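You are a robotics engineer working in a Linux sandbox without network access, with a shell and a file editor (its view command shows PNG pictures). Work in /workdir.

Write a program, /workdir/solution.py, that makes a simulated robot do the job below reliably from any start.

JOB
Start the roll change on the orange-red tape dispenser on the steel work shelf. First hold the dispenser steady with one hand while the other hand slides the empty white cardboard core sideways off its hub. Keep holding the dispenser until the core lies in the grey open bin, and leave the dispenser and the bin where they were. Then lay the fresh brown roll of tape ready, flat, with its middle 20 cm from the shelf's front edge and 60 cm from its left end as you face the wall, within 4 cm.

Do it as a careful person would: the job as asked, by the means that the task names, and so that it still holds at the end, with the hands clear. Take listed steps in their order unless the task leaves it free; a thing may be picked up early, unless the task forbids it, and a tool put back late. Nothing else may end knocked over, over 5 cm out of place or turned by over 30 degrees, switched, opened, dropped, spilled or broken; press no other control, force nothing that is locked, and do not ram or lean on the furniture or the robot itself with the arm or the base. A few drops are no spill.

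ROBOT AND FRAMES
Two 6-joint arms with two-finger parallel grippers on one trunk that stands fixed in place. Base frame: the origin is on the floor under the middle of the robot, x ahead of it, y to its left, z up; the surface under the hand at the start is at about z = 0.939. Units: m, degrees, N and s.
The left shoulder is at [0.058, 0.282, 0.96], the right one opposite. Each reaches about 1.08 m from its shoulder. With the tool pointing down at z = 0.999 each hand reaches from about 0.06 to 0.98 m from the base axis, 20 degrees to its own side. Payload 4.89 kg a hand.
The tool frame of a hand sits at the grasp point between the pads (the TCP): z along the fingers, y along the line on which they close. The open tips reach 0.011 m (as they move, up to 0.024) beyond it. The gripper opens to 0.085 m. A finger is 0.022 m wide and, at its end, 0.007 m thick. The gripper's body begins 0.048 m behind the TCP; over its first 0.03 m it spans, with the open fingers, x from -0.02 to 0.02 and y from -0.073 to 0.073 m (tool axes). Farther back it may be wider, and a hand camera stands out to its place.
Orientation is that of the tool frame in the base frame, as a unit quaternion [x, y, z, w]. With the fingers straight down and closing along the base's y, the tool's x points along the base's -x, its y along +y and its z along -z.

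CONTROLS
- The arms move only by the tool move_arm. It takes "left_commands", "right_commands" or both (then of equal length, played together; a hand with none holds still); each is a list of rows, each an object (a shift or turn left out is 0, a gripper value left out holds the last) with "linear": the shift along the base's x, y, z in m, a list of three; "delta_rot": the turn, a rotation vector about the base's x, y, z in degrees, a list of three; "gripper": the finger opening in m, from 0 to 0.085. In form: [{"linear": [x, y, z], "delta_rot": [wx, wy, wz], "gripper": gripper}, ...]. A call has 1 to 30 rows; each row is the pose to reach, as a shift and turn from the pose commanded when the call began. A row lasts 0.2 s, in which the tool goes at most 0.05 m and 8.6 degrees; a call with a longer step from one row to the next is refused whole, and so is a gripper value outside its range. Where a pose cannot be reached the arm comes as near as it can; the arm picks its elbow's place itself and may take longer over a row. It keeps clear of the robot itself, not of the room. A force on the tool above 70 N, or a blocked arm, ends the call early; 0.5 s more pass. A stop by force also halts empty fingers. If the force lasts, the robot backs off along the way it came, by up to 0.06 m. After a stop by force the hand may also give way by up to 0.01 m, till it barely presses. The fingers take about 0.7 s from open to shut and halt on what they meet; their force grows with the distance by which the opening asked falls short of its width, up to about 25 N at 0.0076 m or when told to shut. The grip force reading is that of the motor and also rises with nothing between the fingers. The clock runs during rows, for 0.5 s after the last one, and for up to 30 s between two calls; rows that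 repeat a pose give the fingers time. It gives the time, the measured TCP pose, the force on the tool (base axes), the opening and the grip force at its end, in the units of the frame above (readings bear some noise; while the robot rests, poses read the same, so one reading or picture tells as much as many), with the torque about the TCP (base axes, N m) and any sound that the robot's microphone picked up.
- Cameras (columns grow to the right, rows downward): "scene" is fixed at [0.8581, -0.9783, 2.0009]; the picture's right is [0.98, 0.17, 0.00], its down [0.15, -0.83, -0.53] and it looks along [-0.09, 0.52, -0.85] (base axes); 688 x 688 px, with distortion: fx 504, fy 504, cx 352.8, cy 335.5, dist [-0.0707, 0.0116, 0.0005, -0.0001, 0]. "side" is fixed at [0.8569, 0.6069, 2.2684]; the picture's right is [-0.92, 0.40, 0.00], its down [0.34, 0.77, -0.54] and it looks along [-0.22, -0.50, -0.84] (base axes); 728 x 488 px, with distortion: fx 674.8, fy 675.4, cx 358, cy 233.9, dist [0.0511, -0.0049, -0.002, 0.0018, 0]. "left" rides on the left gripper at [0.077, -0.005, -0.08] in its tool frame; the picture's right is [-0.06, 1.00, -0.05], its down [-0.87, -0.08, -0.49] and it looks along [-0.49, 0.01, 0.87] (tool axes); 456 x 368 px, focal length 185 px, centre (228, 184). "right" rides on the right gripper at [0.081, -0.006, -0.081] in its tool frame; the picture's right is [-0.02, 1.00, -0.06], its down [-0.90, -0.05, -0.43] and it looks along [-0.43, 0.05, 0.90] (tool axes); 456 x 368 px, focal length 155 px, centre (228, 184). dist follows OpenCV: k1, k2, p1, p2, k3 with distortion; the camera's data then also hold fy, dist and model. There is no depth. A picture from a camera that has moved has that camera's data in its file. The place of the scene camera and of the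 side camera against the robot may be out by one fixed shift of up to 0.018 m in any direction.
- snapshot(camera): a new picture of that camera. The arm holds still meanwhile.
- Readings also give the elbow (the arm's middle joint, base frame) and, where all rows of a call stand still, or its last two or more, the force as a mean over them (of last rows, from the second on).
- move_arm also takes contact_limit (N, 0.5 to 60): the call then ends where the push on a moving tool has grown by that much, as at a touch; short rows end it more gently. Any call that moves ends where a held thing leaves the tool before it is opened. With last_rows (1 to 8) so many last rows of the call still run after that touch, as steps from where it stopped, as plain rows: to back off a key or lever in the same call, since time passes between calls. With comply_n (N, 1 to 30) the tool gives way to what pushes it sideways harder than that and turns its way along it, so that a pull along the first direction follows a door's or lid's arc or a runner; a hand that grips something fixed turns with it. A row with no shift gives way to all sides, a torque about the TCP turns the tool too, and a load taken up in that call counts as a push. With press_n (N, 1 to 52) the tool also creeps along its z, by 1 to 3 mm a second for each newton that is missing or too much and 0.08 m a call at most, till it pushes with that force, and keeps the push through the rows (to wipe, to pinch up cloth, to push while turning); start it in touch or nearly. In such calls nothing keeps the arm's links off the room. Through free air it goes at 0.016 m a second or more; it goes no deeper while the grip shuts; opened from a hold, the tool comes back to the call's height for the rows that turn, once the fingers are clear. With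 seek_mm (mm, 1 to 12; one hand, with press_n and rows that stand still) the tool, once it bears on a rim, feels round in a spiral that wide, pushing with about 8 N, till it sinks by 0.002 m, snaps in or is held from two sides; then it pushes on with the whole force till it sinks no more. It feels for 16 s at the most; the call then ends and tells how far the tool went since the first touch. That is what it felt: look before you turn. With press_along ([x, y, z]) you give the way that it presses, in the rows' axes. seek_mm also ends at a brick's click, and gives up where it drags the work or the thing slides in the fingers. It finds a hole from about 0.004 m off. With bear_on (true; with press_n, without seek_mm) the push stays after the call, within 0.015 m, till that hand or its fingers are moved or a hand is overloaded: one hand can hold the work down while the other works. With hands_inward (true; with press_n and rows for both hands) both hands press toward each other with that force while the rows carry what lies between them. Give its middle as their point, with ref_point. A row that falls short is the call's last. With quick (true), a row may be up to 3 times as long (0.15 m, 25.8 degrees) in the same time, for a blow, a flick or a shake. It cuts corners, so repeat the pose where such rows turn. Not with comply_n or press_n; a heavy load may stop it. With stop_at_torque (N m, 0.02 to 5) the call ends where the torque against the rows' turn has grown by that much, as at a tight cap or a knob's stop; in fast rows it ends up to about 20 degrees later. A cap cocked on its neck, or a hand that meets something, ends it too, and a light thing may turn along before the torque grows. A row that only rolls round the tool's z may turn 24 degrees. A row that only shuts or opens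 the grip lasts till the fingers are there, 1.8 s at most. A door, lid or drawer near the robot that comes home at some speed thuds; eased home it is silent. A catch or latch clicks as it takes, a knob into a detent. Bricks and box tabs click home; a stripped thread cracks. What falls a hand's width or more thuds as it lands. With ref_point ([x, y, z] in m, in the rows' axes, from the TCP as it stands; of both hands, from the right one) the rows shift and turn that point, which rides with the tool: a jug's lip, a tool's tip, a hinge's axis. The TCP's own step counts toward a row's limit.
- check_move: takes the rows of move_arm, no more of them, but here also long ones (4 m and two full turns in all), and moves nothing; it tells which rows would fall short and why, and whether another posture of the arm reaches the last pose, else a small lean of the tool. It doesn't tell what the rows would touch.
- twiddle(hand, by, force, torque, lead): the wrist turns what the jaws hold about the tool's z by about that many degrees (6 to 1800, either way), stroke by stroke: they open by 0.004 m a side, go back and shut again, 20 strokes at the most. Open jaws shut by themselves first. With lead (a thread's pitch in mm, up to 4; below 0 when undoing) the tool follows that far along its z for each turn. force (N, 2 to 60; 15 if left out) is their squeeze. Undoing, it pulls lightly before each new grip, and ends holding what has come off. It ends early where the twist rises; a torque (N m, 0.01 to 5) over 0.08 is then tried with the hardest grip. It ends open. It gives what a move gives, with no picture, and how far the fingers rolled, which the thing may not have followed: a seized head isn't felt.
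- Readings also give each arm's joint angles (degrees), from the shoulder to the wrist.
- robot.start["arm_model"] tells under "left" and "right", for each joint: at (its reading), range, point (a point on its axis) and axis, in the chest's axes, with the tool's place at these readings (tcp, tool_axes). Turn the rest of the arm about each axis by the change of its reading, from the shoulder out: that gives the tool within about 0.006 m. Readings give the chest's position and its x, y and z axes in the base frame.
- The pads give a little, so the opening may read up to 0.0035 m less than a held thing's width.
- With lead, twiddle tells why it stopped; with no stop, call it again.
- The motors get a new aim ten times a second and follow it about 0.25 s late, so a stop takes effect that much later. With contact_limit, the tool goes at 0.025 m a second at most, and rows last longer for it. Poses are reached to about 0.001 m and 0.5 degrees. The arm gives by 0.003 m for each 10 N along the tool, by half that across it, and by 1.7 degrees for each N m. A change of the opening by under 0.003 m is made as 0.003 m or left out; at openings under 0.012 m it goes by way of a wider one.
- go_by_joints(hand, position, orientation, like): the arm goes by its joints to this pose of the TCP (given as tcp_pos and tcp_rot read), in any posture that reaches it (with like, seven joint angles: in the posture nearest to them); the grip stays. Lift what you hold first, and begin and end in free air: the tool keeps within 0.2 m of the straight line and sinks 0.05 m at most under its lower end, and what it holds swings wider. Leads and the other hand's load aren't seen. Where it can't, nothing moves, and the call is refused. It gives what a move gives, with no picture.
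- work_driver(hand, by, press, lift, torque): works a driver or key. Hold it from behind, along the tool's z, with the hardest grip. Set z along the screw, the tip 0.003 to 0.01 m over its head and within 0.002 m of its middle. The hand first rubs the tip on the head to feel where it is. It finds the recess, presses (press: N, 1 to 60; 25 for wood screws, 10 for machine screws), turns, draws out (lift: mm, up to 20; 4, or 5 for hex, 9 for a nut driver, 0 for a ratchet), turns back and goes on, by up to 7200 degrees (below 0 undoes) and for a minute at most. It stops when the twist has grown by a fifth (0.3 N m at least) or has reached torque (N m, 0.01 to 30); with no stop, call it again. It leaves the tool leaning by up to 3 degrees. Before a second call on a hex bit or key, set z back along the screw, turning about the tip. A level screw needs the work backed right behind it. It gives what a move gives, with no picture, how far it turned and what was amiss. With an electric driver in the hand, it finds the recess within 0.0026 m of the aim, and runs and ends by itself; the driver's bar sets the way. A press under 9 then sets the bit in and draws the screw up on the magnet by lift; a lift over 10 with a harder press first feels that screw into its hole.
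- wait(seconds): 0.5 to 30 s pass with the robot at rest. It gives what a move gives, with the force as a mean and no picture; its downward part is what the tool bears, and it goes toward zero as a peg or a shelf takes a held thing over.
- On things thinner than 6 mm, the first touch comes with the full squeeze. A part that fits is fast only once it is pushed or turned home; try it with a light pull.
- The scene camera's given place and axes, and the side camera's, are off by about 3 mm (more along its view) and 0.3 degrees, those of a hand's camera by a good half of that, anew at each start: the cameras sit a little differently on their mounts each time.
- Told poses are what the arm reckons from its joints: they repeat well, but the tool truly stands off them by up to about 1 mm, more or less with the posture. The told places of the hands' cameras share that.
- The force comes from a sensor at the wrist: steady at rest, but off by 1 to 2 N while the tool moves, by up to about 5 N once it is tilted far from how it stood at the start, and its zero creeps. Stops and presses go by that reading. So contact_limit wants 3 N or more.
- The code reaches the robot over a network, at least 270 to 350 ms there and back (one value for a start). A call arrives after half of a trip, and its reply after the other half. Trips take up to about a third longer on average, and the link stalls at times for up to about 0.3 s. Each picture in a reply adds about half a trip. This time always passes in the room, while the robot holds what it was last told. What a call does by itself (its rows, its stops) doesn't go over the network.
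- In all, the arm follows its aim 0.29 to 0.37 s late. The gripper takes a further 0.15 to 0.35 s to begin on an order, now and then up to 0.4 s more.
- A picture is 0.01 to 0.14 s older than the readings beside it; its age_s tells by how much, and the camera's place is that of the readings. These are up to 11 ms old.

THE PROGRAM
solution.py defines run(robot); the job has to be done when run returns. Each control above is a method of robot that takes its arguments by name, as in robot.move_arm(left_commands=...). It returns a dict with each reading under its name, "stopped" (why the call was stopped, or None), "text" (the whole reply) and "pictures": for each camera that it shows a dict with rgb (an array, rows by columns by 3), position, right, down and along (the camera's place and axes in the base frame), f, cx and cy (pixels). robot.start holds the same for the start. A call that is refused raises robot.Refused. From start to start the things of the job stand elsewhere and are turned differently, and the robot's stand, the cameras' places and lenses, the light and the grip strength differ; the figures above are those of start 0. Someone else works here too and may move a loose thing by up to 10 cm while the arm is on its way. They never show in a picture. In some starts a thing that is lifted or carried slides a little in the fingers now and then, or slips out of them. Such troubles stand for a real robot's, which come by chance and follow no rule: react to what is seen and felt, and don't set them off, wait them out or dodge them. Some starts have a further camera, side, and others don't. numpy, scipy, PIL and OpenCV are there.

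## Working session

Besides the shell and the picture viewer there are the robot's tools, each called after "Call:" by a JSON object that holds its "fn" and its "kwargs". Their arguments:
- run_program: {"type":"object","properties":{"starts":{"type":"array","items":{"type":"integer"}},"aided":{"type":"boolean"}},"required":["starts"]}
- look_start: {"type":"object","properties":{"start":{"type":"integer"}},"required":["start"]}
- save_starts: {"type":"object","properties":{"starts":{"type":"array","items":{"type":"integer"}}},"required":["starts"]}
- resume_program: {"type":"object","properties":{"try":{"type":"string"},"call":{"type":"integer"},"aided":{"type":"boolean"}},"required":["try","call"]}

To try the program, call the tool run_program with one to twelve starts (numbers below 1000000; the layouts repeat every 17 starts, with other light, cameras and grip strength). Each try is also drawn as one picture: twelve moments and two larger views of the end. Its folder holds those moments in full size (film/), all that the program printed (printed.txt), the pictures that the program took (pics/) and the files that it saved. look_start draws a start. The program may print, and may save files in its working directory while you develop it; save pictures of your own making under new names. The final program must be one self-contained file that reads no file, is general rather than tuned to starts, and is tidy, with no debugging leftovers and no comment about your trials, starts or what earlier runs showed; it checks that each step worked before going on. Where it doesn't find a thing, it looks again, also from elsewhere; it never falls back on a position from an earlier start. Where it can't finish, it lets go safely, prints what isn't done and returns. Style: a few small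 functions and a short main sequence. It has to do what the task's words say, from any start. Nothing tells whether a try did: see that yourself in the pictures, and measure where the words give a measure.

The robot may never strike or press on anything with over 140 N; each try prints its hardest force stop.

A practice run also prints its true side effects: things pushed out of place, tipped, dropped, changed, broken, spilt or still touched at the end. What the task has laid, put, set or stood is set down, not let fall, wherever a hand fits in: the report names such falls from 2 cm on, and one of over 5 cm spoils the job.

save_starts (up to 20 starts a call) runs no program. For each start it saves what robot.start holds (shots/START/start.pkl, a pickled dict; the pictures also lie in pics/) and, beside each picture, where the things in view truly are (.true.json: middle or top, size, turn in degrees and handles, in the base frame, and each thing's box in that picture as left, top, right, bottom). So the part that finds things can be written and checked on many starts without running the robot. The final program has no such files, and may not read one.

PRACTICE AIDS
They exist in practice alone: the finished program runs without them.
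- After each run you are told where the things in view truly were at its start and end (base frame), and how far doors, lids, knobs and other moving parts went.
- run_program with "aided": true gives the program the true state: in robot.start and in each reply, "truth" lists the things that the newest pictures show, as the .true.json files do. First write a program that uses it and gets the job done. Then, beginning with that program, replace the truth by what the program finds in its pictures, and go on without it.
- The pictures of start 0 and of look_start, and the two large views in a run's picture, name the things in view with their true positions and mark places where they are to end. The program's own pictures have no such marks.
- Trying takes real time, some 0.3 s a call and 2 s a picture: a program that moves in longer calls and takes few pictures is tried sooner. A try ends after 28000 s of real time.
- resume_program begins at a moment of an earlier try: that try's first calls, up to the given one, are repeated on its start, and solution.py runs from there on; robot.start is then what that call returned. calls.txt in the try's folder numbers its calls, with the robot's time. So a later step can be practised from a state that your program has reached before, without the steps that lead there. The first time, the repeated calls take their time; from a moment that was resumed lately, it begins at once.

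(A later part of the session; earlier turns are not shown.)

```bash
cd /workdir && ls && wc -l src/*.py && cat src/head.py src/motion.py src/see.py
```

```text
base.py
build.sh
cal1.py
cal2.py
cal3.py
cam.py
ds.py
mk3.py
mont.py
old
p1.py
p2.py
pics
plan0.py
plan1.py
runs
shots
sm.py
solution.py
src
start0
t.py
t1.py
t10.py
t11.py
t12.py
t13.py
t2.py
t3.py
t4.py
t5.py
t6.py
t7.py
t8.py
t9.py
tab.py
tplan.py
v
vw.py
   50 src/aided.py
   51 src/aided2.py
   42 src/dev.py
   27 src/dev2.py
   24 src/dev3.py
   27 src/exp1.py
  103 src/hand.py
   22 src/head.py
  208 src/job.py
   48 src/motion.py
   80 src/motion_old.py
   92 src/plan.py
  146 src/see.py
  116 src/see_old.py
 1036 total
"""Take the empty core off the red tape dispenser, bin it, and lay the brown roll ready."""
import copy
import itertools
from collections import namedtuple
from types import SimpleNamespace

import cv2
import numpy as np
from numpy.linalg import norm
from scipy.ndimage import gaussian_filter, map_coordinates, maximum_filter
from scipy.optimize import differential_evolution, minimize
from scipy.spatial.transform import Rotation

MM = 0.001
OPEN = 0.085
CORE_GRIP = 0.078       # an opening that holds the card core without crushing it
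GOAL = 0.20, -0.60, 0   # the roll's place, from the shelf's front left corner
ROLL_ROOM = 0.068       # the roll's radius and a margin
ROUGH_HEIGHT = 0.94     # the shelf is looked for within 8 cm of this
TRIES = 5

Find = namedtuple("Find", "likeness pose outline")


class Unfinished(Exception):
    """A step of the job could not be done."""


# ---------------------------------------------------------------- poses
# A thing's pose is (x, y, z of its foot, yaw). A hand's pose is (x, y, z, tilt x, tilt y, spin):
# fingers down, spun about the vertical, then tilted by a level rotation vector.

def spun(points, yaw):
    """Points turned about the vertical; yaw broadcasts against all but their last axis."""
    x, y, z = np.moveaxis(np.asarray(points, float), -1, 0)
    c, s = np.cos(np.radians(yaw)), np.sin(np.radians(yaw))
    return np.stack(np.broadcast_arrays(c * x - s * y, s * x + c * y, z), -1)


def tool_axes(pose):
    angles = np.radians(pose[..., 3:]).reshape(-1, 3)
    turn = Rotation.from_rotvec(angles * [1, 1, 0]) * Rotation.from_rotvec(angles * [0, 0, 1])
    return turn.as_matrix().reshape(*pose.shape[:-1], 3, 3) * [-1, 1, -1]


def at(thing, offset, tilt=(0, 0), spin=0):
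    """The hand pose that is given in a thing's own frame."""
    place, tilt = thing[:3] + spun(offset, thing[3]), spun([*tilt, 0], thing[3])
    return np.r_[place, tilt[:2], (spin + thing[3] + 180) % 360 - 180]


def shifted(pose, shift):
    return np.r_[pose[:3] + shift, pose[3:]]


def raised(pose, height):
    return shifted(pose, [0, 0, height])


def moved(thing, offset):
    """A thing's pose, shifted along its own axes."""
    return shifted(thing, spun(offset, thing[3]))


def apart(a, b):
    return norm(a[:2] - b[:2])


def points_of(thing):
    return thing.pose[:3] + spun(thing.outline[:, :3], thing.pose[3])


# ---------------------------------------------------------------- outlines, drawn in mm
# An outline is an array of samples: a point, the edge's direction there, the side from which
# it can be seen, and a radius where it stands for the silhouette of a cylinder round the point.

def line(*corners, facing=(0, 0, 0), radius=0, every=6):
    samples = []
    for a, b in itertools.pairwise(np.array(corners, float)):
        for point in np.linspace(a, b, 2 * int(norm(b - a) / every) + 3)[1::2]:
            samples.append([*point * MM, *(b - a) / norm(b - a), *facing, radius * MM])
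    return np.array(samples)


def circle(middle, axis, radius, whole=False):
    """A circle round the y or z axis; unless whole, its far half is hidden."""
    out = Rotation.from_rotvec(np.outer(range(0, 360, 10), axis), degrees=True).apply([1, 0, 0])
    return np.c_[(middle + radius * out) * MM, np.cross(axis, out), out * (not whole), np.zeros(36)]


def tube(a, b, radius):
    axis = np.subtract(b, a) / norm(np.subtract(b, a))
    return np.r_[circle(a, axis, radius), circle(b, axis, radius),
                 line(a, b, radius=radius), line(a, b, radius=-radius)]


def flat_ring(outer, inner):
    top, up = (0, 0, 47.6), (0, 0, 1)
    return np.r_[circle((0, 0, 0), up, outer), circle(top, up, outer, True), circle(top, up, inner, True)]


def mirrored(outline, signs):
    return np.r_[outline, outline * [*signs * 3, 1]]


FINGERS = mirrored(np.r_[
    line((12.2, 49, -27.3), (12.2, 43.5, -27.3), (12.2, 43.5, 6), every=3),
    line((9, 42.5, 10), (-9.7, 42.5, 10), (-9.7, 42.5, -27), every=3)], [1, -1, 1])
DISPENSER = np.r_[
    tube((-45.6, 19.7, 44.4), (-45.6, -28, 44.4), 40.8),                             # core
    circle((-46.1, 34.6, 47.4), (0, 1, 0), 38.9),                                    # hub's flange
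    line((-12, 34.2, 73.2), (60, 34.2, 50.4)),                                       # hub's arm
    line((69, 28, 37.2), (69, -18, 37.2), (82.9, -18, 41.2), (82.9, 28, 41.2)),      # crossbar
    line((64, -42.1, 34.6), (84, -42.1, 34.6)), line((66, 43.8, 39.7), (84, 43.8, 39.7)),
    line((-88, -39.5, 9), (-45, -39.5, 10), (-15, -39.5, 13), (20, -39.5, 18), (56, -39.5, 28)),
    line((-88, 39.5, 1), (56, 39.5, 1), facing=(0, 1, 0)),
    line((-88.5, -38, 8.5), (-88.5, 38, 8.5), facing=(-1, 0, 0)),
    line((63.9, -33, 4.5), (63.9, 26, 4.5))]
CORE_ON_EDGE = tube((0, 24, 41), (0, -24, 41), 40.8)
CORE_FLAT = flat_ring(41, 38)
ROLL = flat_ring(52.4, 41.2)
BIN = mirrored(np.r_[
    line((0, 115.5, 125), (73.5, 115.5, 125), (73.5, -115, 125), (72.5, -114.3, 69.5),
         (0, -114.3, 69.5), every=16),
    line((72, -114, 69), (71, -113, 1), (71, 113, 1), (73, 115.5, 125), facing=(1, 0, 0), every=16),
    line((0, 113.5, 1), (70, 113.5, 1), facing=(0, 1, 0), every=16),
    line((0, -113.5, 1), (70, -113.5, 1), facing=(0, -1, 0), every=16)], [-1, 1, 1])
FRONT_EDGE = mirrored(line((6, -300, 0), (6, 300, 0), every=20), [-1, 1, 1])         # a lip with two edges
LEFT_END = line((30, 0, 0), (480, 0, 0), every=10)


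# ---------------------------------------------------------------- finding outlines in pictures

class View:
    """A picture with its edges: complex numbers, up to 1 long, at twice the edge's angle."""

    def __init__(self, picture):
        self.eye = np.array(picture["position"], float)
        self.axes = np.array([picture[name] for name in ("right", "down", "along")], float)
        self.focal, self.centre = picture["f"], complex(picture["cx"] - 0.5, picture["cy"] - 0.5)
        rgb = cv2.GaussianBlur(np.float32(picture["rgb"]), (0, 0), 0.8)
        self.colours = rgb / np.median(rgb, (0, 1)).clip(1)
        down, right = np.gradient(np.sqrt(rgb + 20), axis=(0, 1))
        edges = ((down - 1j * right) ** 2).sum(-1)
        grain = 10 * np.median(abs(edges)) + 0.005
        self.edges = edges / (maximum_filter(abs(edges), 5) + grain)

    def reddish_spots(self, height):
        """Poses on the shelf at which something red or brown stands."""
        red, others = self.colours[..., 0], self.colours[..., 1:].max(-1)
        mask = cv2.morphologyEx(np.uint8(red > 1.25 * others + 0.05), cv2.MORPH_CLOSE, np.ones((7, 7)))
        stats, middles = (found[1:] for found in cv2.connectedComponentsWithStats(mask)[2:])
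        spots = (middles[stats[:, cv2.CC_STAT_AREA] > 200] @ [1, 1j] - self.centre) / self.focal
        rays = np.c_[spots.real, spots.imag, np.ones(len(spots))] @ self.axes
        return [np.r_[self.eye[:2] + ray[:2] * (height + 0.03 - self.eye[2]) / ray[2], height, 0]
                for ray in rays if ray[2] < -0.3]

    def colourless(self):
        """This view without the edges of coloured things, save where they border on white."""
        view, least = copy.copy(self), self.colours.min(-1)
        coloured, white = self.colours.max(-1) > 1.5 * least + 0.1, least > 1.15
        view.edges = self.edges * (~maximum_filter(coloured, 7) | maximum_filter(white, 5))
        return view

    def project(self, outline, poses):
        """For each pose and sample: its pixel, its edge as in self.edges, and if it is in sight."""
        points, ways, facing, radius = np.split(outline, [3, 6, 9], 1)
        rays = points - spun(self.eye - poses[:, :3], -poses[:, 3])[:, None]
        curved = radius[:, 0] != 0
        aside = np.cross(ways[curved], rays[:, curved]) / radius[curved]
        rays[:, curved] += aside * abs(radius[curved]) / abs(norm(aside, axis=-1, keepdims=True) ** 2 - 1) ** 0.5
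        axes = spun(self.axes, -poses[:, 3:]).swapaxes(1, 2)
        (x, y, z), (dx, dy, dz) = np.moveaxis(rays @ axes, -1, 0), np.moveaxis(ways @ axes, -1, 0)
        spots = self.focal * (x + 1j * y) / z.clip(MM)
        headings = (dx * z - x * dz + 1j * (dy * z - y * dz)) ** 2
        framed = (abs(spots.real) < self.centre.real) & (abs(spots.imag) < self.centre.imag)
        return self.centre + spots, headings / (abs(headings) + 1e-12), framed & ((rays * facing).sum(-1) <= 0)


def scorer(outline, views, place, blur):
    """A function that gives, for poses near the place, the share of the outline seen as edges."""
    maps = [gaussian_filter(view.edges, blur * view.focal / norm(view.eye - place)) for view in views]

    def likeness(poses):
        found = count = 0
        for view, edges in zip(views, maps):
            pixels, wanted, seen = view.project(outline, np.atleast_2d(poses))
            there = map_coordinates(edges, [pixels.imag, pixels.real], order=1)
            found, count = found + ((there * wanted.conj()).real * seen).sum(1), count + seen.sum(1)
        return found / np.maximum(count, 0.4 * len(outline) * len(views))
    return likeness


def fit(outline, views, guess, span, step):
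    """The pose within about span of the guess that suits the pictures best, and its likeness."""
    steps = step * np.array([1, 1, 2, np.degrees(1) / norm(outline[:, :2], axis=1).mean()])
    blurs = 0.45 * step, 0.17 * step, 0
    scorers = [scorer(outline, views, guess[:3], blur) for blur in blurs]
    ticks = [np.arange(-n, n + 1) * size for n, size in zip(np.round(span / steps), steps)]
    grid = guess + np.stack(np.meshgrid(*ticks, indexing="ij"), -1)
    poses = grid.reshape(-1, 4)
    scores = np.concatenate([scorers[0](poses[i:i + 500]) for i in range(0, len(poses), 500)])
    peaks = np.flatnonzero(scores == maximum_filter(scores.reshape(grid.shape[:-1]), 3).ravel())
    moves, results = np.diag(steps)[np.array(span) > 0], []
    simplex = np.eye(len(moves) + 1, len(moves), -1)
    for pose in [guess, *poses[peaks[np.argsort(-scores[peaks])[:8]]]]:
        for likeness, size in zip(scorers, (0.5, 0.25, 0.1)):
            best = minimize(lambda q: -likeness(pose + q @ moves)[0], simplex[0], method="Nelder-Mead",
                            options={"initial_simplex": size * simplex, "xatol": size / 10, "fatol": 1})
            pose = pose + best.x @ moves
        results.append(Find(-best.fun, pose, outline))
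    return best_of(results)


def best_of(finds):
    return max(finds, key=lambda find: find.likeness, default=Find(0, None, None))
```

```bash
cd /workdir && cat src/hand.py src/plan.py src/job.py
```

```text
# ---------------------------------------------------------------- the hands

class Hand:
    """One arm with its gripper and camera."""

    def __init__(self, robot, side):
        self.robot, self.side, self.reply = robot, side, robot.start
        self.camera_errors = []
        self.safe_height = self.pose[2]

    def read(self, name):
        return np.array(self.reply[f"{self.side}_{name}"])

    @property
    def pose(self):
        turn = Rotation.from_quat(self.read("tcp_rot")) * Rotation.from_quat([0, 1, 0, 0])
        spin = 2 * np.arctan2(*turn.as_quat(canonical=True)[2:])
        tilt = (turn * Rotation.from_rotvec([0, 0, -spin])).as_rotvec()
        return np.r_[self.read("tcp_pos"), np.degrees([*tilt[:2], spin])]

    def play(self, rows, **options):
        self.reply = self.robot.move_arm(**{f"{self.side}_commands": rows}, **options)
        return not self.reply["stopped"]

    def go(self, *poses, step=0.04, **options):
        """Go through the poses in straight lines; False if stopped or fallen short."""
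        path = [self.pose]
        for pose in poses:
            way = pose - path[-1]
            count = int(max(norm(way[:3]) / step, norm(way[3:]) / 6)) + 1
            path += list(np.linspace(path[-1], pose, count + 1)[1:])
        for first in range(1, len(path), 30):
            part, start = np.array(path[first:first + 30]), self.pose
            turns = Rotation.from_matrix(tool_axes(part) @ tool_axes(start).T).as_rotvec(degrees=True)
            rows = [{"linear": shift.tolist(), "delta_rot": turn.tolist()}
                    for shift, turn in zip(part[:, :3] - start[:3], turns)]
            if not self.play(rows, **options) or norm(self.pose[:3] - part[-1, :3]) > 0.008:
                return False
        return True

    def travel(self, pose):
        """Go to the pose over the tops of the things on the shelf."""
        return self.go(*(raised(end, max(self.safe_height - end[2], 0)) for end in (self.pose, pose)), pose)

    def grip(self, opening):
        self.play([{"gripper": opening}] * 8)

    def holds(self):
        self.reply = self.robot.wait(seconds=0.5)
        return self.read("grip_width") > 0.008 and self.read("grip_force") > 1.5

    def look(self):
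        """Take a picture. The open fingers in it show how far the camera sits off its told place."""
        view = View(self.robot.snapshot(camera=self.side)["pictures"][self.side])
        axes = tool_axes(self.pose)
        if self.read("grip_width") > OPEN - MM:
            own = copy.copy(view)
            own.eye, own.axes = (view.eye - self.pose[:3]) @ axes, view.axes @ axes
            fingers = fit(FINGERS, [own], np.zeros(4), (0.002, 0.002, 0.002, 0), 0.005)
            if fingers.likeness > 0.45:
                self.camera_errors.append(fingers.pose[:3])
        if self.camera_errors:
            view.eye -= axes @ np.median(self.camera_errors, 0)
        return view

    def survey(self, lookouts, name):
        """Give the last two or three views at one lookout after another, while more are wanted."""
        views = []
        for lookout in lookouts:
            self.travel(np.array(lookout, float))
            views.append(self.look())
            if len(views) > 1:
                yield views[-3:]
        raise Unfinished(f"{name} was not found")

    def confirm(self, thing):
        """The thing as a new picture shows it, or None if it isn't in its place any more."""
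        seen = fit(thing.outline, [self.look()], thing.pose, (0.06, 0.06, 0, 0), 0.006)
        return seen if seen.likeness > 0.18 and apart(seen.pose, thing.pose) < 0.008 else None

    def grasp(self, thing, way, opening):
        """Go along the way and grip the thing, looking at both ends of it; None if that fails."""
        seen = self.confirm(thing) if self.travel(way[0]) else None
        if seen:
            way = [shifted(pose, (seen.pose - thing.pose)[:3]) for pose in way]
            if self.go(*way[1:], contact_limit=5) and self.confirm(seen):
                self.grip(opening)
                if self.holds():
                    return seen
            self.let_go(*way[-2::-1])
        return None

    def let_go(self, *way_out):
        self.grip(OPEN)
        self.go(*way_out, step=0.02)

    def set_down(self):
        """Lower what is held till it touches, and let it go."""
        if self.holds():
            self.go(raised(self.pose, -0.35), contact_limit=4)
        self.let_go(raised(self.pose, 0.08))


# ---------------------------------------------------------------- finding room for the right hand

SHOULDER = np.array([0.06, -0.42, 0.96])
BIN_HALF, BIN_HEIGHT, BIN_FLOOR = np.array([0.072, 0.111]), 0.125, 0.004

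# Balls (x, y, z, radius; tool frame) round the fingers, the body, the camera and the plug box.
HAND_BALLS = MM * np.array(
    [(0, side * y, z, r) for side in (-1, 1)
     for y, z, r in [(47, 0, 12), (58, -35, 15), (62, -50, 15), (58, -70, 17), (50, -88, 17)]]
    + [(0, 0, z, 41) for z in range(-105, -230, -30)] + [(0, 0, -242, 58)]
    + [(85, 0, -95, 25), (57, 0, -117, 14)]
    + [(-45, y, z, 16) for y in (-9, 9) for z in (-92, -115)])


def carried(points, poses):
    """Where points of the tool frame are at each of the hand's poses."""
    return poses[..., None, :3] + points[:, :3] @ tool_axes(poses).swapaxes(-1, -2)


def overreach(poses):
    """How far poses lie beyond what the arm's elbow and wrist allow; 0 if within."""
    axes = tool_axes(poses)
    wrist = poses[..., :3] - 0.242 * axes[..., 2] - SHOULDER
    x, y = wrist[..., 0], wrist[..., 1]
    across = spun([0, 1, 0], np.degrees(np.arctan2(y, x) - np.arcsin(0.133 / np.hypot(x, y))))
    ahead = np.cross(axes[..., 2], across)
    stretch = norm(wrist - 0.1 * ahead / norm(ahead, axis=-1, keepdims=True) - 0.133 * across, axis=-1)
    roll = np.arctan2((across * axes[..., 0]).sum(-1), (across * axes[..., 1]).sum(-1))
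    twist = np.maximum(np.degrees(abs(roll)) - 165, -155 - poses[..., 5])
    return np.maximum(stretch - 0.811, 0) + MM * np.maximum(twist, 0)


def depth_in_bin(points, bin_):
    """How far points lie inside the bin's walls, seen from above; below 0 outside them."""
    beyond = abs(spun(points[..., :3] - bin_.pose[:3], -bin_.pose[3])[..., :2]) - BIN_HALF
    return -np.minimum(beyond.max(-1), 0) - norm(np.maximum(beyond, 0), axis=-1)


def height_over_bin(points, bin_):
    return np.maximum(points[..., 2] - bin_.pose[2] - BIN_HEIGHT, 0)


def room_by_bin(poses, bin_):
    """How far the hand keeps off the bin's sides, and off a wall that may stand right behind it."""
    balls = carried(HAND_BALLS, poses)
    to_wall = points_of(bin_)[:, 0].max() + 0.012 - balls[..., 0]
    to_sides = np.hypot(depth_in_bin(balls, bin_), height_over_bin(balls, bin_))
    return (np.minimum(to_sides, to_wall) - HAND_BALLS[:, 3]).min(-1)


def way_into_bin(bin_, rims):
    """The hand poses over and in the bin that leave most room; rims: the held core, tool frame."""
    def ends(q, gap):
        down = np.c_[bin_.pose[:3] + spun(q[:3].T, bin_.pose[3]), q[3:6].T]
        down[:, 2] += BIN_FLOOR + gap - (tool_axes(down)[:, 2] @ rims.T).min(1)
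        return down + np.c_[q[6:8].T, np.full(len(down), 0.15), q[8:].T, np.zeros(len(down))], down

    def tightness(q, gap):
        path = np.linspace(*ends(q, gap), 6)
        core = carried(rims, path)
        inside, above = depth_in_bin(core, bin_), height_over_bin(core, bin_)
        room = np.where(above > 0, np.hypot(np.maximum(inside, 0), above), inside).min(-1)
        return (3 * overreach(path) - np.minimum(room, room_by_bin(path, bin_)).clip(max=0.02)).max(0)

    place, tilt = [(-0.045, 0.045), (-0.085, 0.085), (0, 0)], [(-15, 45), (-55, 25)]
    slant = [(-0.1, 0.1), (-0.1, 0.1), (-20, 20), (-20, 20)]
    for gap in 0, 0.02, 0.04:   # the core stays off the floor only where the hand doesn't fit in
        best = min((differential_evolution(tightness, [*place, *tilt, spin, *slant], (gap,), popsize=8,
                                           maxiter=120, seed=0, polish=False, vectorized=True,
                                           updating="deferred")
                    for spin in itertools.pairwise(range(-155, 161, 45))), key=lambda result: result.fun)
        if best.fun < -0.004:
            return np.concatenate(ends(best.x[:, None], gap))
    raise Unfinished("the hand can't reach into the bin")


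def way_to_loose_core(core, scene):
    """The way to a grip across a core on the shelf that leaves most room."""
    flat = core.outline is CORE_FLAT
    yaws, rolls = (range(0, 360, 15), [0]) if flat else ((0, 180), (0, -15, 15, -30, 30))
    offset = (0, -0.004, 0.03) if flat else (0, -0.008, 0.041)
    grips = [at(core.pose + [0, 0, 0, yaw], offset, (lean, roll), -90 - lean * roll / 115)
             for roll in rolls for lean in (30, 15, 45) for yaw in yaws]
    ways = np.array([[shifted(grip, -back * tool_axes(grip)[:, 2]) for back in (0.1, 0.05, 0)] for grip in grips])
    things = np.r_[points_of(scene.dispenser), points_of(scene.roll)]
    others = np.r_[carried(HAND_BALLS, scene.holding_hand.pose), things]
    gaps = norm(carried(HAND_BALLS, ways)[..., None, :] - others, axis=-1) - HAND_BALLS[:, 3:]
    gaps[..., :len(HAND_BALLS)] -= HAND_BALLS[:, 3]
    room = np.minimum(gaps.min((-1, -2)), room_by_bin(ways, scene.bin)).clip(max=0.025)
    return ways[(room - 3 * overreach(ways)).min(-1).argmax()]


# ---------------------------------------------------------------- finding the things
# The shelf's pose is that of its front left corner.

LEFT_LOOKOUTS = [(0.60, 0.30, 1.17, 15, 15, 0), (0.52, 0.22, 1.26, 0, 0, 0), (0.62, 0.14, 1.24, 0, 0, 0),
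                 (0.52, 0.30, 1.22, 20, 0, 0), (0.66, 0.26, 1.30, 10, 0, 0)]
HUB = -0.0456, -0.0042, 0.0035   # the foot of the core on its hub, in the dispenser's frame


def lookouts_over(shelf, *places):
    """Hand poses over these places; far from the front edge the hand leans to reach them."""
    return [at(shelf, (x, y, 0.29), (0, -15 if x > 0.3 else 0)) for x, y in places]


def find_dispenser(hand):
    for views in hand.survey(LEFT_LOOKOUTS, "the red dispenser with its core"):
        found = best_of(fit(DISPENSER, views, spot, (0.05, 0.04, 0.08, 60), 0.012)
                        for spot in views[-1].reddish_spots(ROUGH_HEIGHT))
        if found.likeness > 0.33:
            return found


def find_shelf(hand, height):
    for views in hand.survey(LEFT_LOOKOUTS, "the shelf's front left corner"):
        front = fit(FRONT_EDGE, views, np.r_[0.4, 0.15, height, 0], (0.2, 0, 0, 15), 0.006)
        along = spun([0, 1, 0], front.pose[3])
        end = fit(LEFT_END, views, shifted(front.pose, 0.48 * along), (0, 0.3, 0, 0), 0.005)
        if front.likeness > 0.3 and end.likeness > 0.22:
            return shifted(front.pose, (end.pose - front.pose)[:3] @ along * along)


def find_bin(hand, shelf):
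    lookouts = lookouts_over(shelf, (0.35, -0.74), (0.32, -0.98), (0.42, -0.85), (0.22, -0.8), (0.38, -1.1))
    for views in hand.survey(lookouts, "the grey bin"):
        found = fit(BIN, views, moved(shelf, (0.4, -0.8, 0)), (0.26, 0.36, 0, 180), 0.016)
        if found.likeness > 0.23:
            return found


def find_roll(hand, shelf):
    lookouts = lookouts_over(shelf, (0.2, -0.9), (0.17, -0.72), (0.3, -0.65), (0.3, -1.0), (0.1, -1.0))
    for views in hand.survey(lookouts, "the brown roll, lying flat,"):
        found = best_of(fit(ROLL, views, spot, (0.04, 0.04, 0, 0), 0.005)
                        for spot in views[-1].reddish_spots(shelf[2]))
        if found.likeness > 0.4:
            return found


def fit_core(views, guess, span):
    """The best match for a loose core, on its edge or flat."""
    views = [view.colourless() for view in views]
    rough = fit(CORE_ON_EDGE, views, guess, (span, span, 0, 90), 0.008)
    return best_of([fit(CORE_ON_EDGE, views, rough.pose, (0.02, 0.02, 0, 90), 0.004),
                    fit(CORE_FLAT, views, guess, (span, span, 0, 0), 0.005)])


def core_in_bin(hand, bin_):
    x, y, _ = bin_.pose[:3] - SHOULDER
    facing, views = np.r_[bin_.pose[:3], np.degrees(np.arctan2(y, x))], []
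    for spin in -90, -140:
        hand.travel(at(facing, (0, 0, 0.2), (0, -38), spin))
        views.append(hand.look())
    core = fit_core(views, raised(bin_.pose, BIN_FLOOR), 0.08)
    return core.likeness > 0.27 and depth_in_bin(core.pose, bin_) > 0.015


def find_core(hand, scene):
    """A core that got away: still on the hub, or loose on the shelf."""
    seat = moved(scene.dispenser.pose, HUB)
    hand.travel(way_to_hub(seat)[0])
    found = fit(CORE_ON_EDGE, [hand.look()], moved(seat, (0, -0.025, 0)), (0.02, 0.03, 0, 10), 0.005)
    if found.likeness > 0.4 and apart(found.pose, seat) < HUB_LENGTH:
        return found
    lookouts = lookouts_over(scene.shelf, (0.12, -0.62), (0.25, -0.62), (0.2, -0.8), (0.35, -0.8),
                             (0.35, -0.64), (0.42, -0.85), (0.35, -1.0), (0.15, -1.0))
    for views in hand.survey(lookouts, "the core"):
        if len(views) > 2:
            found = fit_core(views, np.r_[views[1].eye[:2] + [0.12, 0], scene.shelf[2:]], 0.33)
            if found.likeness > 0.29:
                return found


# ---------------------------------------------------------------- the steps

HUB_LENGTH = 0.055


def way_to_base(dispenser):
    """Astride the dispenser's base, leaning away from the core."""
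    hold = at(dispenser, (0.034, 0, 0.0265), (0, 23.5))
    return [raised(hold, 0.09), raised(hold, 0.06), hold]


def way_to_hub(core):
    """Astride the core from its open side, under the other hand's camera."""
    return [at(core, (0, y, z), (35, 0), -90) for y, z in [(-0.076, 0.087), (-0.011, 0.075), (-0.011, 0.04)]]


def way_off_hub(grip, dispenser):
    """Up with the hub's arm till the core clears the base's side wall, then sideways."""
    return [shifted(grip, spun([0.001, y, 0.011], dispenser[3])) for y in (0, -0.07)]


def way_to_roll(roll):
    """Astride the roll's wall on the near side."""
    return [at(roll * [1, 1, 1, 0], (-0.0455, 0, z), spin=-90) for z in (0.13, 0.08, 0.036)]


def hold_dispenser(hand, scene):
    for _ in range(TRIES):
        held = hand.grasp(scene.dispenser, way_to_base(scene.dispenser.pose), 0)
        scene.dispenser = held or find_dispenser(hand)
        if held:
            return
    raise Unfinished("the dispenser could not be gripped")


def take_core(hand, core, scene):
    """Slide the core off the hub, or pick it up; gives its rims in the tool frame, or None."""
    on_hub = apart(core.pose, moved(scene.dispenser.pose, HUB)) < HUB_LENGTH
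    way = way_to_hub(core.pose) if on_hub else way_to_loose_core(core, scene)
    core = hand.grasp(core, way, CORE_GRIP)
    if core:
        grip = hand.pose
        way_out = way_off_hub(grip, scene.dispenser.pose) if on_hub else way[:1]
        if all(hand.go(pose, step=0.005, contact_limit=6) for pose in way_out):
            return (points_of(core)[:72:3] - grip[:3]) @ tool_axes(grip)
        hand.let_go(way[0])
    return None


def lay_in_bin(hand, rims, scene):
    """Set the held core down on the bin's floor; False if it gets lost on the way."""
    unmoved = False
    for _ in range(TRIES):
        over, down = way_into_bin(scene.bin, rims)
        if hand.travel(over) and (unmoved or hand.confirm(scene.bin)) and hand.holds():
            hand.go(down + 0.06 * (down - over), contact_limit=3)
            if hand.pose[2] < down[2] + 0.02 and hand.holds():
                hand.let_go(over)
                return True
            hand.go(over, step=0.02)
        if not hand.holds():
            hand.grip(OPEN)
            return False
        before, scene.bin = scene.bin, find_bin(hand, scene.shelf)
        unmoved = apart(before.pose, scene.bin.pose) < 0.006
    raise Unfinished("the core could not be lowered into the bin")


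def bin_core(hand, scene):
    core = Find(1, moved(scene.dispenser.pose, HUB), CORE_ON_EDGE)
    for _ in range(TRIES):
        rims = take_core(hand, core, scene)
        if rims is not None:
            laid = lay_in_bin(hand, rims, scene)
            if core_in_bin(hand, scene.bin) or laid:
                return
        core = find_core(hand, scene)
    raise Unfinished("the core could not be taken to the bin")


def place_for_roll(scene):
    """The asked place, or one within 2.5 cm of it that keeps the roll off the bin."""
    goal = moved(scene.shelf, GOAL)
    places = [moved(goal, spun([size, 0, 0], angle)) for size in (0, 0.012, 0.025) for angle in range(0, 360, 30)]
    return min(places, key=lambda place: max(depth_in_bin(place, scene.bin), -ROLL_ROOM))


def lay_roll(hand, scene):
    roll, place = scene.roll, place_for_roll(scene)
    for _ in range(TRIES):
        if hand.grasp(roll, way_to_roll(roll.pose), 0):
            blocked = depth_in_bin(np.linspace(roll.pose, place), scene.bin).max() > 0.008 - ROLL_ROOM
            lift = 0.02 + blocked * (BIN_HEIGHT + 0.01)
            hand.go(raised(hand.pose, lift), raised(way_to_roll(place)[-1], lift), step=0.02)
            hand.set_down()
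        roll = find_roll(hand, scene.shelf)
        if apart(roll.pose, moved(scene.shelf, GOAL)) < 0.03:
            return
    raise Unfinished("the roll is not at its place")


def look_round(left, right):
    dispenser = find_dispenser(left)
    shelf = find_shelf(left, dispenser.pose[2])
    left.safe_height = right.safe_height = shelf[2] + 0.21
    return SimpleNamespace(dispenser=dispenser, shelf=shelf, bin=find_bin(right, shelf),
                           roll=find_roll(right, shelf), holding_hand=left)


def run(robot):
    left, right = Hand(robot, "left"), Hand(robot, "right")
    undone = ["the core is not in the bin", "the fresh roll is not laid ready"]
    try:
        scene = look_round(left, right)
        hold_dispenser(left, scene)
        bin_core(right, scene)
        undone.pop(0)
        left.let_go(raised(left.pose, 0.09))
        left.travel(at(scene.shelf, (0.12, -0.33, 0.3)))
        lay_roll(right, scene)
        print("Done: the core lies in the bin and the fresh roll is ready.")
    except (Unfinished, robot.Refused) as trouble:
        print(f"Not done: {' and '.join(undone)}, because {trouble}.")
        for hand in right, left:
            hand.set_down()
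```

```bash
cd /workdir && cat src/dev.py src/dev3.py mk3.py build.sh sm.py t.py t9.py; ls runs | tail -20
```

```text
import pickle, builtins
def log(*a):
    with open('log.txt', 'a') as f: builtins.print(*[np.round(x, 4).tolist() if isinstance(x, np.ndarray) else x for x in a], file=f)
class Spy:
    def __init__(s, robot):
        s.r = robot; s.start = robot.start; s.Refused = robot.Refused; s.n = 0; s.calls = 0; s.last = robot.start; s.tag = []
    def snapshot(s, camera):
        s.calls += 1; r = s.r.snapshot(camera=camera); log(s.calls, 'snap', s.n, camera)
        q = dict(r['pictures'][camera]); q['rgb'] = cv2.imencode('.png', q['rgb'])[1]
        pickle.dump(dict(p=q, T=r.get('truth'), r={k: v for k, v in s.last.items() if k.startswith(('left_', 'right_'))}), open(f's{s.n:02d}_{camera}_{s.tag[-1] if s.tag else ""}.pkl', 'wb')); s.n += 1
        return r
    def move_arm(s, **k):
        s.calls += 1; h = 'left' if 'left_commands' in k else 'right'; rows = k[h + '_commands']
        want = np.array(s.last[h + '_tcp_pos']) + rows[-1].get('linear', 0)
        r = s.last = s.r.move_arm(**k)
        log(s.calls, h[0], r['time_s'], len(rows), r[h + '_tcp_pos'], 'e', np.round((r[h + '_tcp_pos'] - want) * 1000, 1), 'F', r[h + '_ft_force'], 'w', r[h + '_grip_width'], r[h + '_grip_force'], (r['stopped'] or '')[:75], r.get('heard') or '')
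        return r
    def wait(s, **k):
        s.calls += 1; r = s.last = s.r.wait(**k); log(s.calls, 'wait', [r[h + '_grip_' + n] for h in ('left', 'right') for n in ('width', 'force')], r.get('heard') or ''); return r
def _name(o): return next((n for n in 'FINGERS DISPENSER CORE_ON_EDGE CORE_FLAT ROLL BIN FRONT_EDGE LEFT_END'.split() if globals()[n] is o), '?')
_fit, _run = fit, run
def fit(outline, views, guess, span, step):
    r = _fit(outline, views, guess, span, step)
    if outline is not FINGERS: log('   fit', _name(outline), len(views), round(r.likeness, 2), r.pose, 'd', np.round((r.pose - guess) * [1000, 1000, 1000, 1], 1))
    return r
def run(robot):
    spy = Spy(robot)
    def wrap(n):
        f = globals()[n]
        def g(*a, **k):
            log('>>', n); spy.tag.append(n)
            try: r = f(*a, **k)
            finally: spy.tag.pop()
            if n in ('find_shelf', 'way_into_bin', 'lay_in_bin', 'place_for_roll', 'core_in_bin', 'way_to_loose_core'): log('<<', n, np.array(r, float))
            return r
        globals()[n] = g
    for n in 'find_dispenser find_shelf find_bin find_roll find_core hold_dispenser take_core lay_in_bin lay_roll way_into_bin place_for_roll core_in_bin way_to_loose_core'.split(): wrap(n)
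    try: _run(spy)
    except Exception:
        import traceback; log('CRASH', traceback.format_exc()); print('CRASH, see log.txt')

_BINS = np.array([[0.917, 0.027], [0.95, -0.033], [0.985, -0.174], [0.925, -0.128], [0.796, -0.272], [0.963, -0.294], [0.988, -0.227], [0.931, -0.154], [0.927, -0.16], [0.994, -0.259], [0.723, -0.351], [0.821, -0.246], [0.793, -0.081], [0.892, -0.146], [0.842, -0.106], [0.905, -0.197], [0.903, -0.365]])
_DROP = {12:0.03,13:0.05,14:0.06,15:0.07,16:0.16,0:0.5,1:0.68,2:0.55}
_ROLL = {13:0.1}
_state = dict(left=None)
_look_round, _move = look_round, Spy.move_arm
def look_round(l, r):
    sc = _look_round(l, r); k = int(norm(_BINS - sc.bin.pose[:2], axis=1).argmin())
    _state['todo'] = {CORE_GRIP: _DROP.get(k), 0: _ROLL.get(k)}; return sc
def _slipping(s, **k):
    rows = k.get('right_commands')
    if rows and 'gripper' in rows[0]:
        _state['g'] = rows[0]['gripper']; _state['left'] = _state['todo'].pop(_state['g'], None)
    elif rows and _state['left']:
        d = np.cumsum(norm(np.diff([[0, 0, 0]] + [r['linear'] for r in rows], axis=0), axis=1))
        if d[-1] >= _state['left']:
            n = int(np.argmax(d >= _state['left'])); _state['left'] = None
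            _move(s, **dict(k, right_commands=rows[:n + 1]))
            _move(s, right_commands=[dict(gripper=OPEN if _state['g'] else 0.04)] * 5)
            r = _move(s, right_commands=[dict(gripper=_state['g'])] * 5); log('SLIP stopped')
            return dict(r, stopped='slip')
        _state['left'] -= d[-1]
    return _move(s, **k)
Spy.move_arm = _slipping
import sys
argv=sys.argv[1:]
exec(open('t7.py').read())
B=[L[s]['bin'][:2].round(3).tolist() for s in range(17)]
open('src/dev3.py','w').write(f'''
_BINS = np.array({B})
_DROP = {argv[0]}
_ROLL = {argv[1] if len(argv)>1 else {}}
_state = dict(left=None)
_look_round, _move = look_round, Spy.move_arm
def look_round(l, r):
    sc = _look_round(l, r); k = int(norm(_BINS - sc.bin.pose[:2], axis=1).argmin())
    _state['todo'] = {{CORE_GRIP: _DROP.get(k), 0: _ROLL.get(k)}}; return sc
def _slipping(s, **k):
    rows = k.get('right_commands')
    if rows and 'gripper' in rows[0]:
        _state['g'] = rows[0]['gripper']; _state['left'] = _state['todo'].pop(_state['g'], None)
    elif rows and _state['left']:
        d = np.cumsum(norm(np.diff([[0, 0, 0]] + [r['linear'] for r in rows], axis=0), axis=1))
        if d[-1] >= _state['left']:
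            n = int(np.argmax(d >= _state['left'])); _state['left'] = None
            _move(s, **dict(k, right_commands=rows[:n + 1]))
            _move(s, right_commands=[dict(gripper=OPEN if _state['g'] else 0.04)] * 5)
            r = _move(s, right_commands=[dict(gripper=_state['g'])] * 5); log('SLIP stopped')
            return dict(r, stopped='slip')
        _state['left'] -= d[-1]
    return _move(s, **k)
Spy.move_arm = _slipping
''')
cd /workdir; cat src/{head,motion,see,hand,plan,job}.py > solution.py; for f in "$@"; do cat src/$f.py >> solution.py; done; python -c "import solution"
import sys,glob,re
for f in sorted(glob.glob(f'runs/{sys.argv[1]}*/log.txt')):
    out=[];cur=''
    for l in open(f):
        w=l.split()
        if not w: continue
        if w[0]=='>>':
            if not w[1].startswith(('way','place')): out.append('|'+''.join(x[:4] for x in w[1].split('_')[:3:1])[:9])
        elif w[0]=='fit': out.append(w[1].replace('CORE_ON_','').replace('CORE_','')[0]+w[3].lstrip('0'))
        elif 'stopped' in l or 'CRASH' in l or 'crack' in l or 'thud' in l: out.append('!'+w[0]+('L' if 'left the tool' in l else '')+('CRACK' if 'crack' in l else '')+('thud' if 'thud' in l else ''))
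    print(f.split('start')[1].split('/')[0],' '.join(out))
import os,time,sys
os.environ['OMP_NUM_THREADS']='1';os.environ['OPENBLAS_NUM_THREADS']='1'
exec(''.join(open(f'/workdir/src/{n}.py').read() for n in ('head','motion','see','plan')))
from ds import *
np.set_printoptions(precision=2,suppress=True,linewidth=180)
RUNS=sorted(glob.glob('runs/009_*')+glob.glob('runs/010_*'))
def get(run,tag): return ld(sorted(glob.glob(f'{run}/s*_{tag}.pkl'))[0])
def draw(d,outline,pose,zoom=3,crop=None,view=None,gain=1.3,im=None,col=(0,255,0)):
    v=view or View(d['p'])
    if im is None: im=cv2.resize(bgr(d['p'],gain),None,fx=zoom,fy=zoom,interpolation=cv2.INTER_CUBIC)
    P,W,F,r=np.split(outline,[3,6,9],1)
    rays=spun(P,pose[3])+pose[:3]-v.eye;W=spun(W,pose[3]);F=spun(F,pose[3])
    a=np.cross(W,rays);rays=rays+a*r/np.sqrt(abs((a**2).sum(-1,keepdims=True)-r*r))
    c=rays@v.axes.T;px=v.centre+v.focal*(c[:,0]+1j*c[:,1])/c[:,2]
    px=px[((rays*F).sum(-1)<=0)&(c[:,2]>0.01)];px=(px+.5+.5j)*zoom-.5-.5j
    for q in px: cv2.circle(im,(int(round(q.real)),int(round(q.imag))),1,col,-1)
    if crop:
        m=(px.real.min()+px.real.max())/2,(px.imag.min()+px.imag.max())/2
        im=cv2.getRectSubPix(im,crop,m)
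    return im
def toolview(d):
    side='left' if '_left_' in d['f'] else 'right'
    R=Rotation.from_quat(d['r'][side+'_tcp_rot']).as_matrix();v=View(d['p'])
    v.eye=(v.eye-d['r'][side+'_tcp_pos'])@R;v.axes=v.axes@R;return v,R
_off={}
def offs(run,side):
    if (run,side) not in _off:
        _off[run,side]=fit(FINGERS,[toolview(get(run,side+'_'+t))[0] for t in('surveyA','surveyB')],np.zeros(4),(.002,.002,.002,0),.005).pose[:3]
    return _off[run,side]
def V(d):
    side='left' if '_left_' in d['f'] else 'right'
    v=View(d['p']);v.eye=v.eye-Rotation.from_quat(d['r'][side+'_tcp_rot']).apply(offs(os.path.dirname(d['f']),side));return v
def err(p,T): return np.r_[spun(p[:3]-T[:3],-T[3])*1000,(p[3]-T[3]+180)%360-180]
def seg(a,b,n,**k): return line(a,b,every=np.linalg.norm(np.subtract(a,b))/(n-.5),**k)
def V2(d):
    side='left' if '_left_' in d['f'] else 'right'; run=os.path.dirname(d['f'])
    if (run,side) not in _off:
        fs=sorted(glob.glob(f'{run}/s*_{side}_*.pkl'))[:2]
        _off[run,side]=fit(FINGERS,[toolview(ld(f))[0] for f in fs],np.zeros(4),(.002,.002,.002,0),.005).pose[:3]
    v=View(d['p']);v.eye=v.eye-Rotation.from_quat(d['r'][side+'_tcp_rot']).apply(_off[run,side]);return v
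exec(open('t.py').read())
from multiprocessing import Pool
DR=sorted(glob.glob('runs/014_*'))
def load(r):
    ds=[ld(f) for f in sorted(glob.glob(r+'/s*_right_.pkl'))]
    c=[t for d in ds for t in d['T'] or [] if t['name']=='empty tape core']
    F=pickle.load(open(r+'/found.pk','rb'))
    if not c:
        g=raised(F['bin'],.004) if '119' in r else np.r_[.84,-.25,F['shelf'][2:]]
        return ds,F,True,fit(CORE_FLAT,[V2(d) for d in (ds[6:] if '119' in r else ds[3:5])],g,(.1,.1,0,0),.005).pose,0
    c=c[-1]
    flat=abs(c['tilt']-90)>45
    return ds,F,flat,np.r_[c['centre'][:2],c['centre'][2]-(0.024 if flat else 0.041),c['yaw']],c['tilt']
def ring(m,axis,r):
    c=circle(m,axis,r); c[:,6:9]=axis; return c
EDGE2=np.r_[CORE_ON_EDGE,ring((0,24,41),(0,1,0),40.8),ring((0,-24,41),(0,-1,0),40.8)]
EDGE3=np.r_[CORE_ON_EDGE,ring((0,24,41),(0,1,0),38.3),ring((0,-24,41),(0,-1,0),38.3)]
FLAT2=np.r_[CORE_FLAT,ring((0,0,48),(0,0,1),38)]
def job(r):
    ds,F,flat,T,tilt=load(r); vs=[V2(d).colourless() for d in ds]; out=f'{r[-3:]} flat {flat} {tilt} {err(T,F["shelf"]).round()}'
    for name,o in (dict(F=CORE_FLAT,F2=FLAT2) if flat else dict(E=CORE_ON_EDGE,E2=EDGE2,E3=EDGE3)).items():
        out+=f'\n  {name:3}'+str(np.array([fit(o,[v],T,(.002,.002,0,0 if flat else 2),.006).likeness for v in vs]))
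    return out
if 't9' in sys.argv[0]:
    with Pool(2) as p: print(*p.map(job,DR),sep='\n')
    ims=[]
    for r in DR:
        ds,F,flat,T,tilt=load(r); vs=[V2(d) for d in ds]
        order=np.argsort([norm(v.eye[:2]+[.08,0]-T[:2]) for v in vs[:6]]) if '119' not in r else [6,7]
        for i in order[:2]: ims.append(draw(ds[i],CORE_FLAT if flat else EDGE2,T,zoom=4,crop=(330,330),view=vs[i]))
    cv2.imwrite('v/a.png',mont(ims,4,330))
014_start121
014_start122
014_start123
014_start124
014_start125
014_start126
015_start102
015_start107
015_start108
015_start111
015_start112
015_start113
016_start114
016_start115
016_start116
016_start117
016_start118
016_start136
016_start137
016_start138
```

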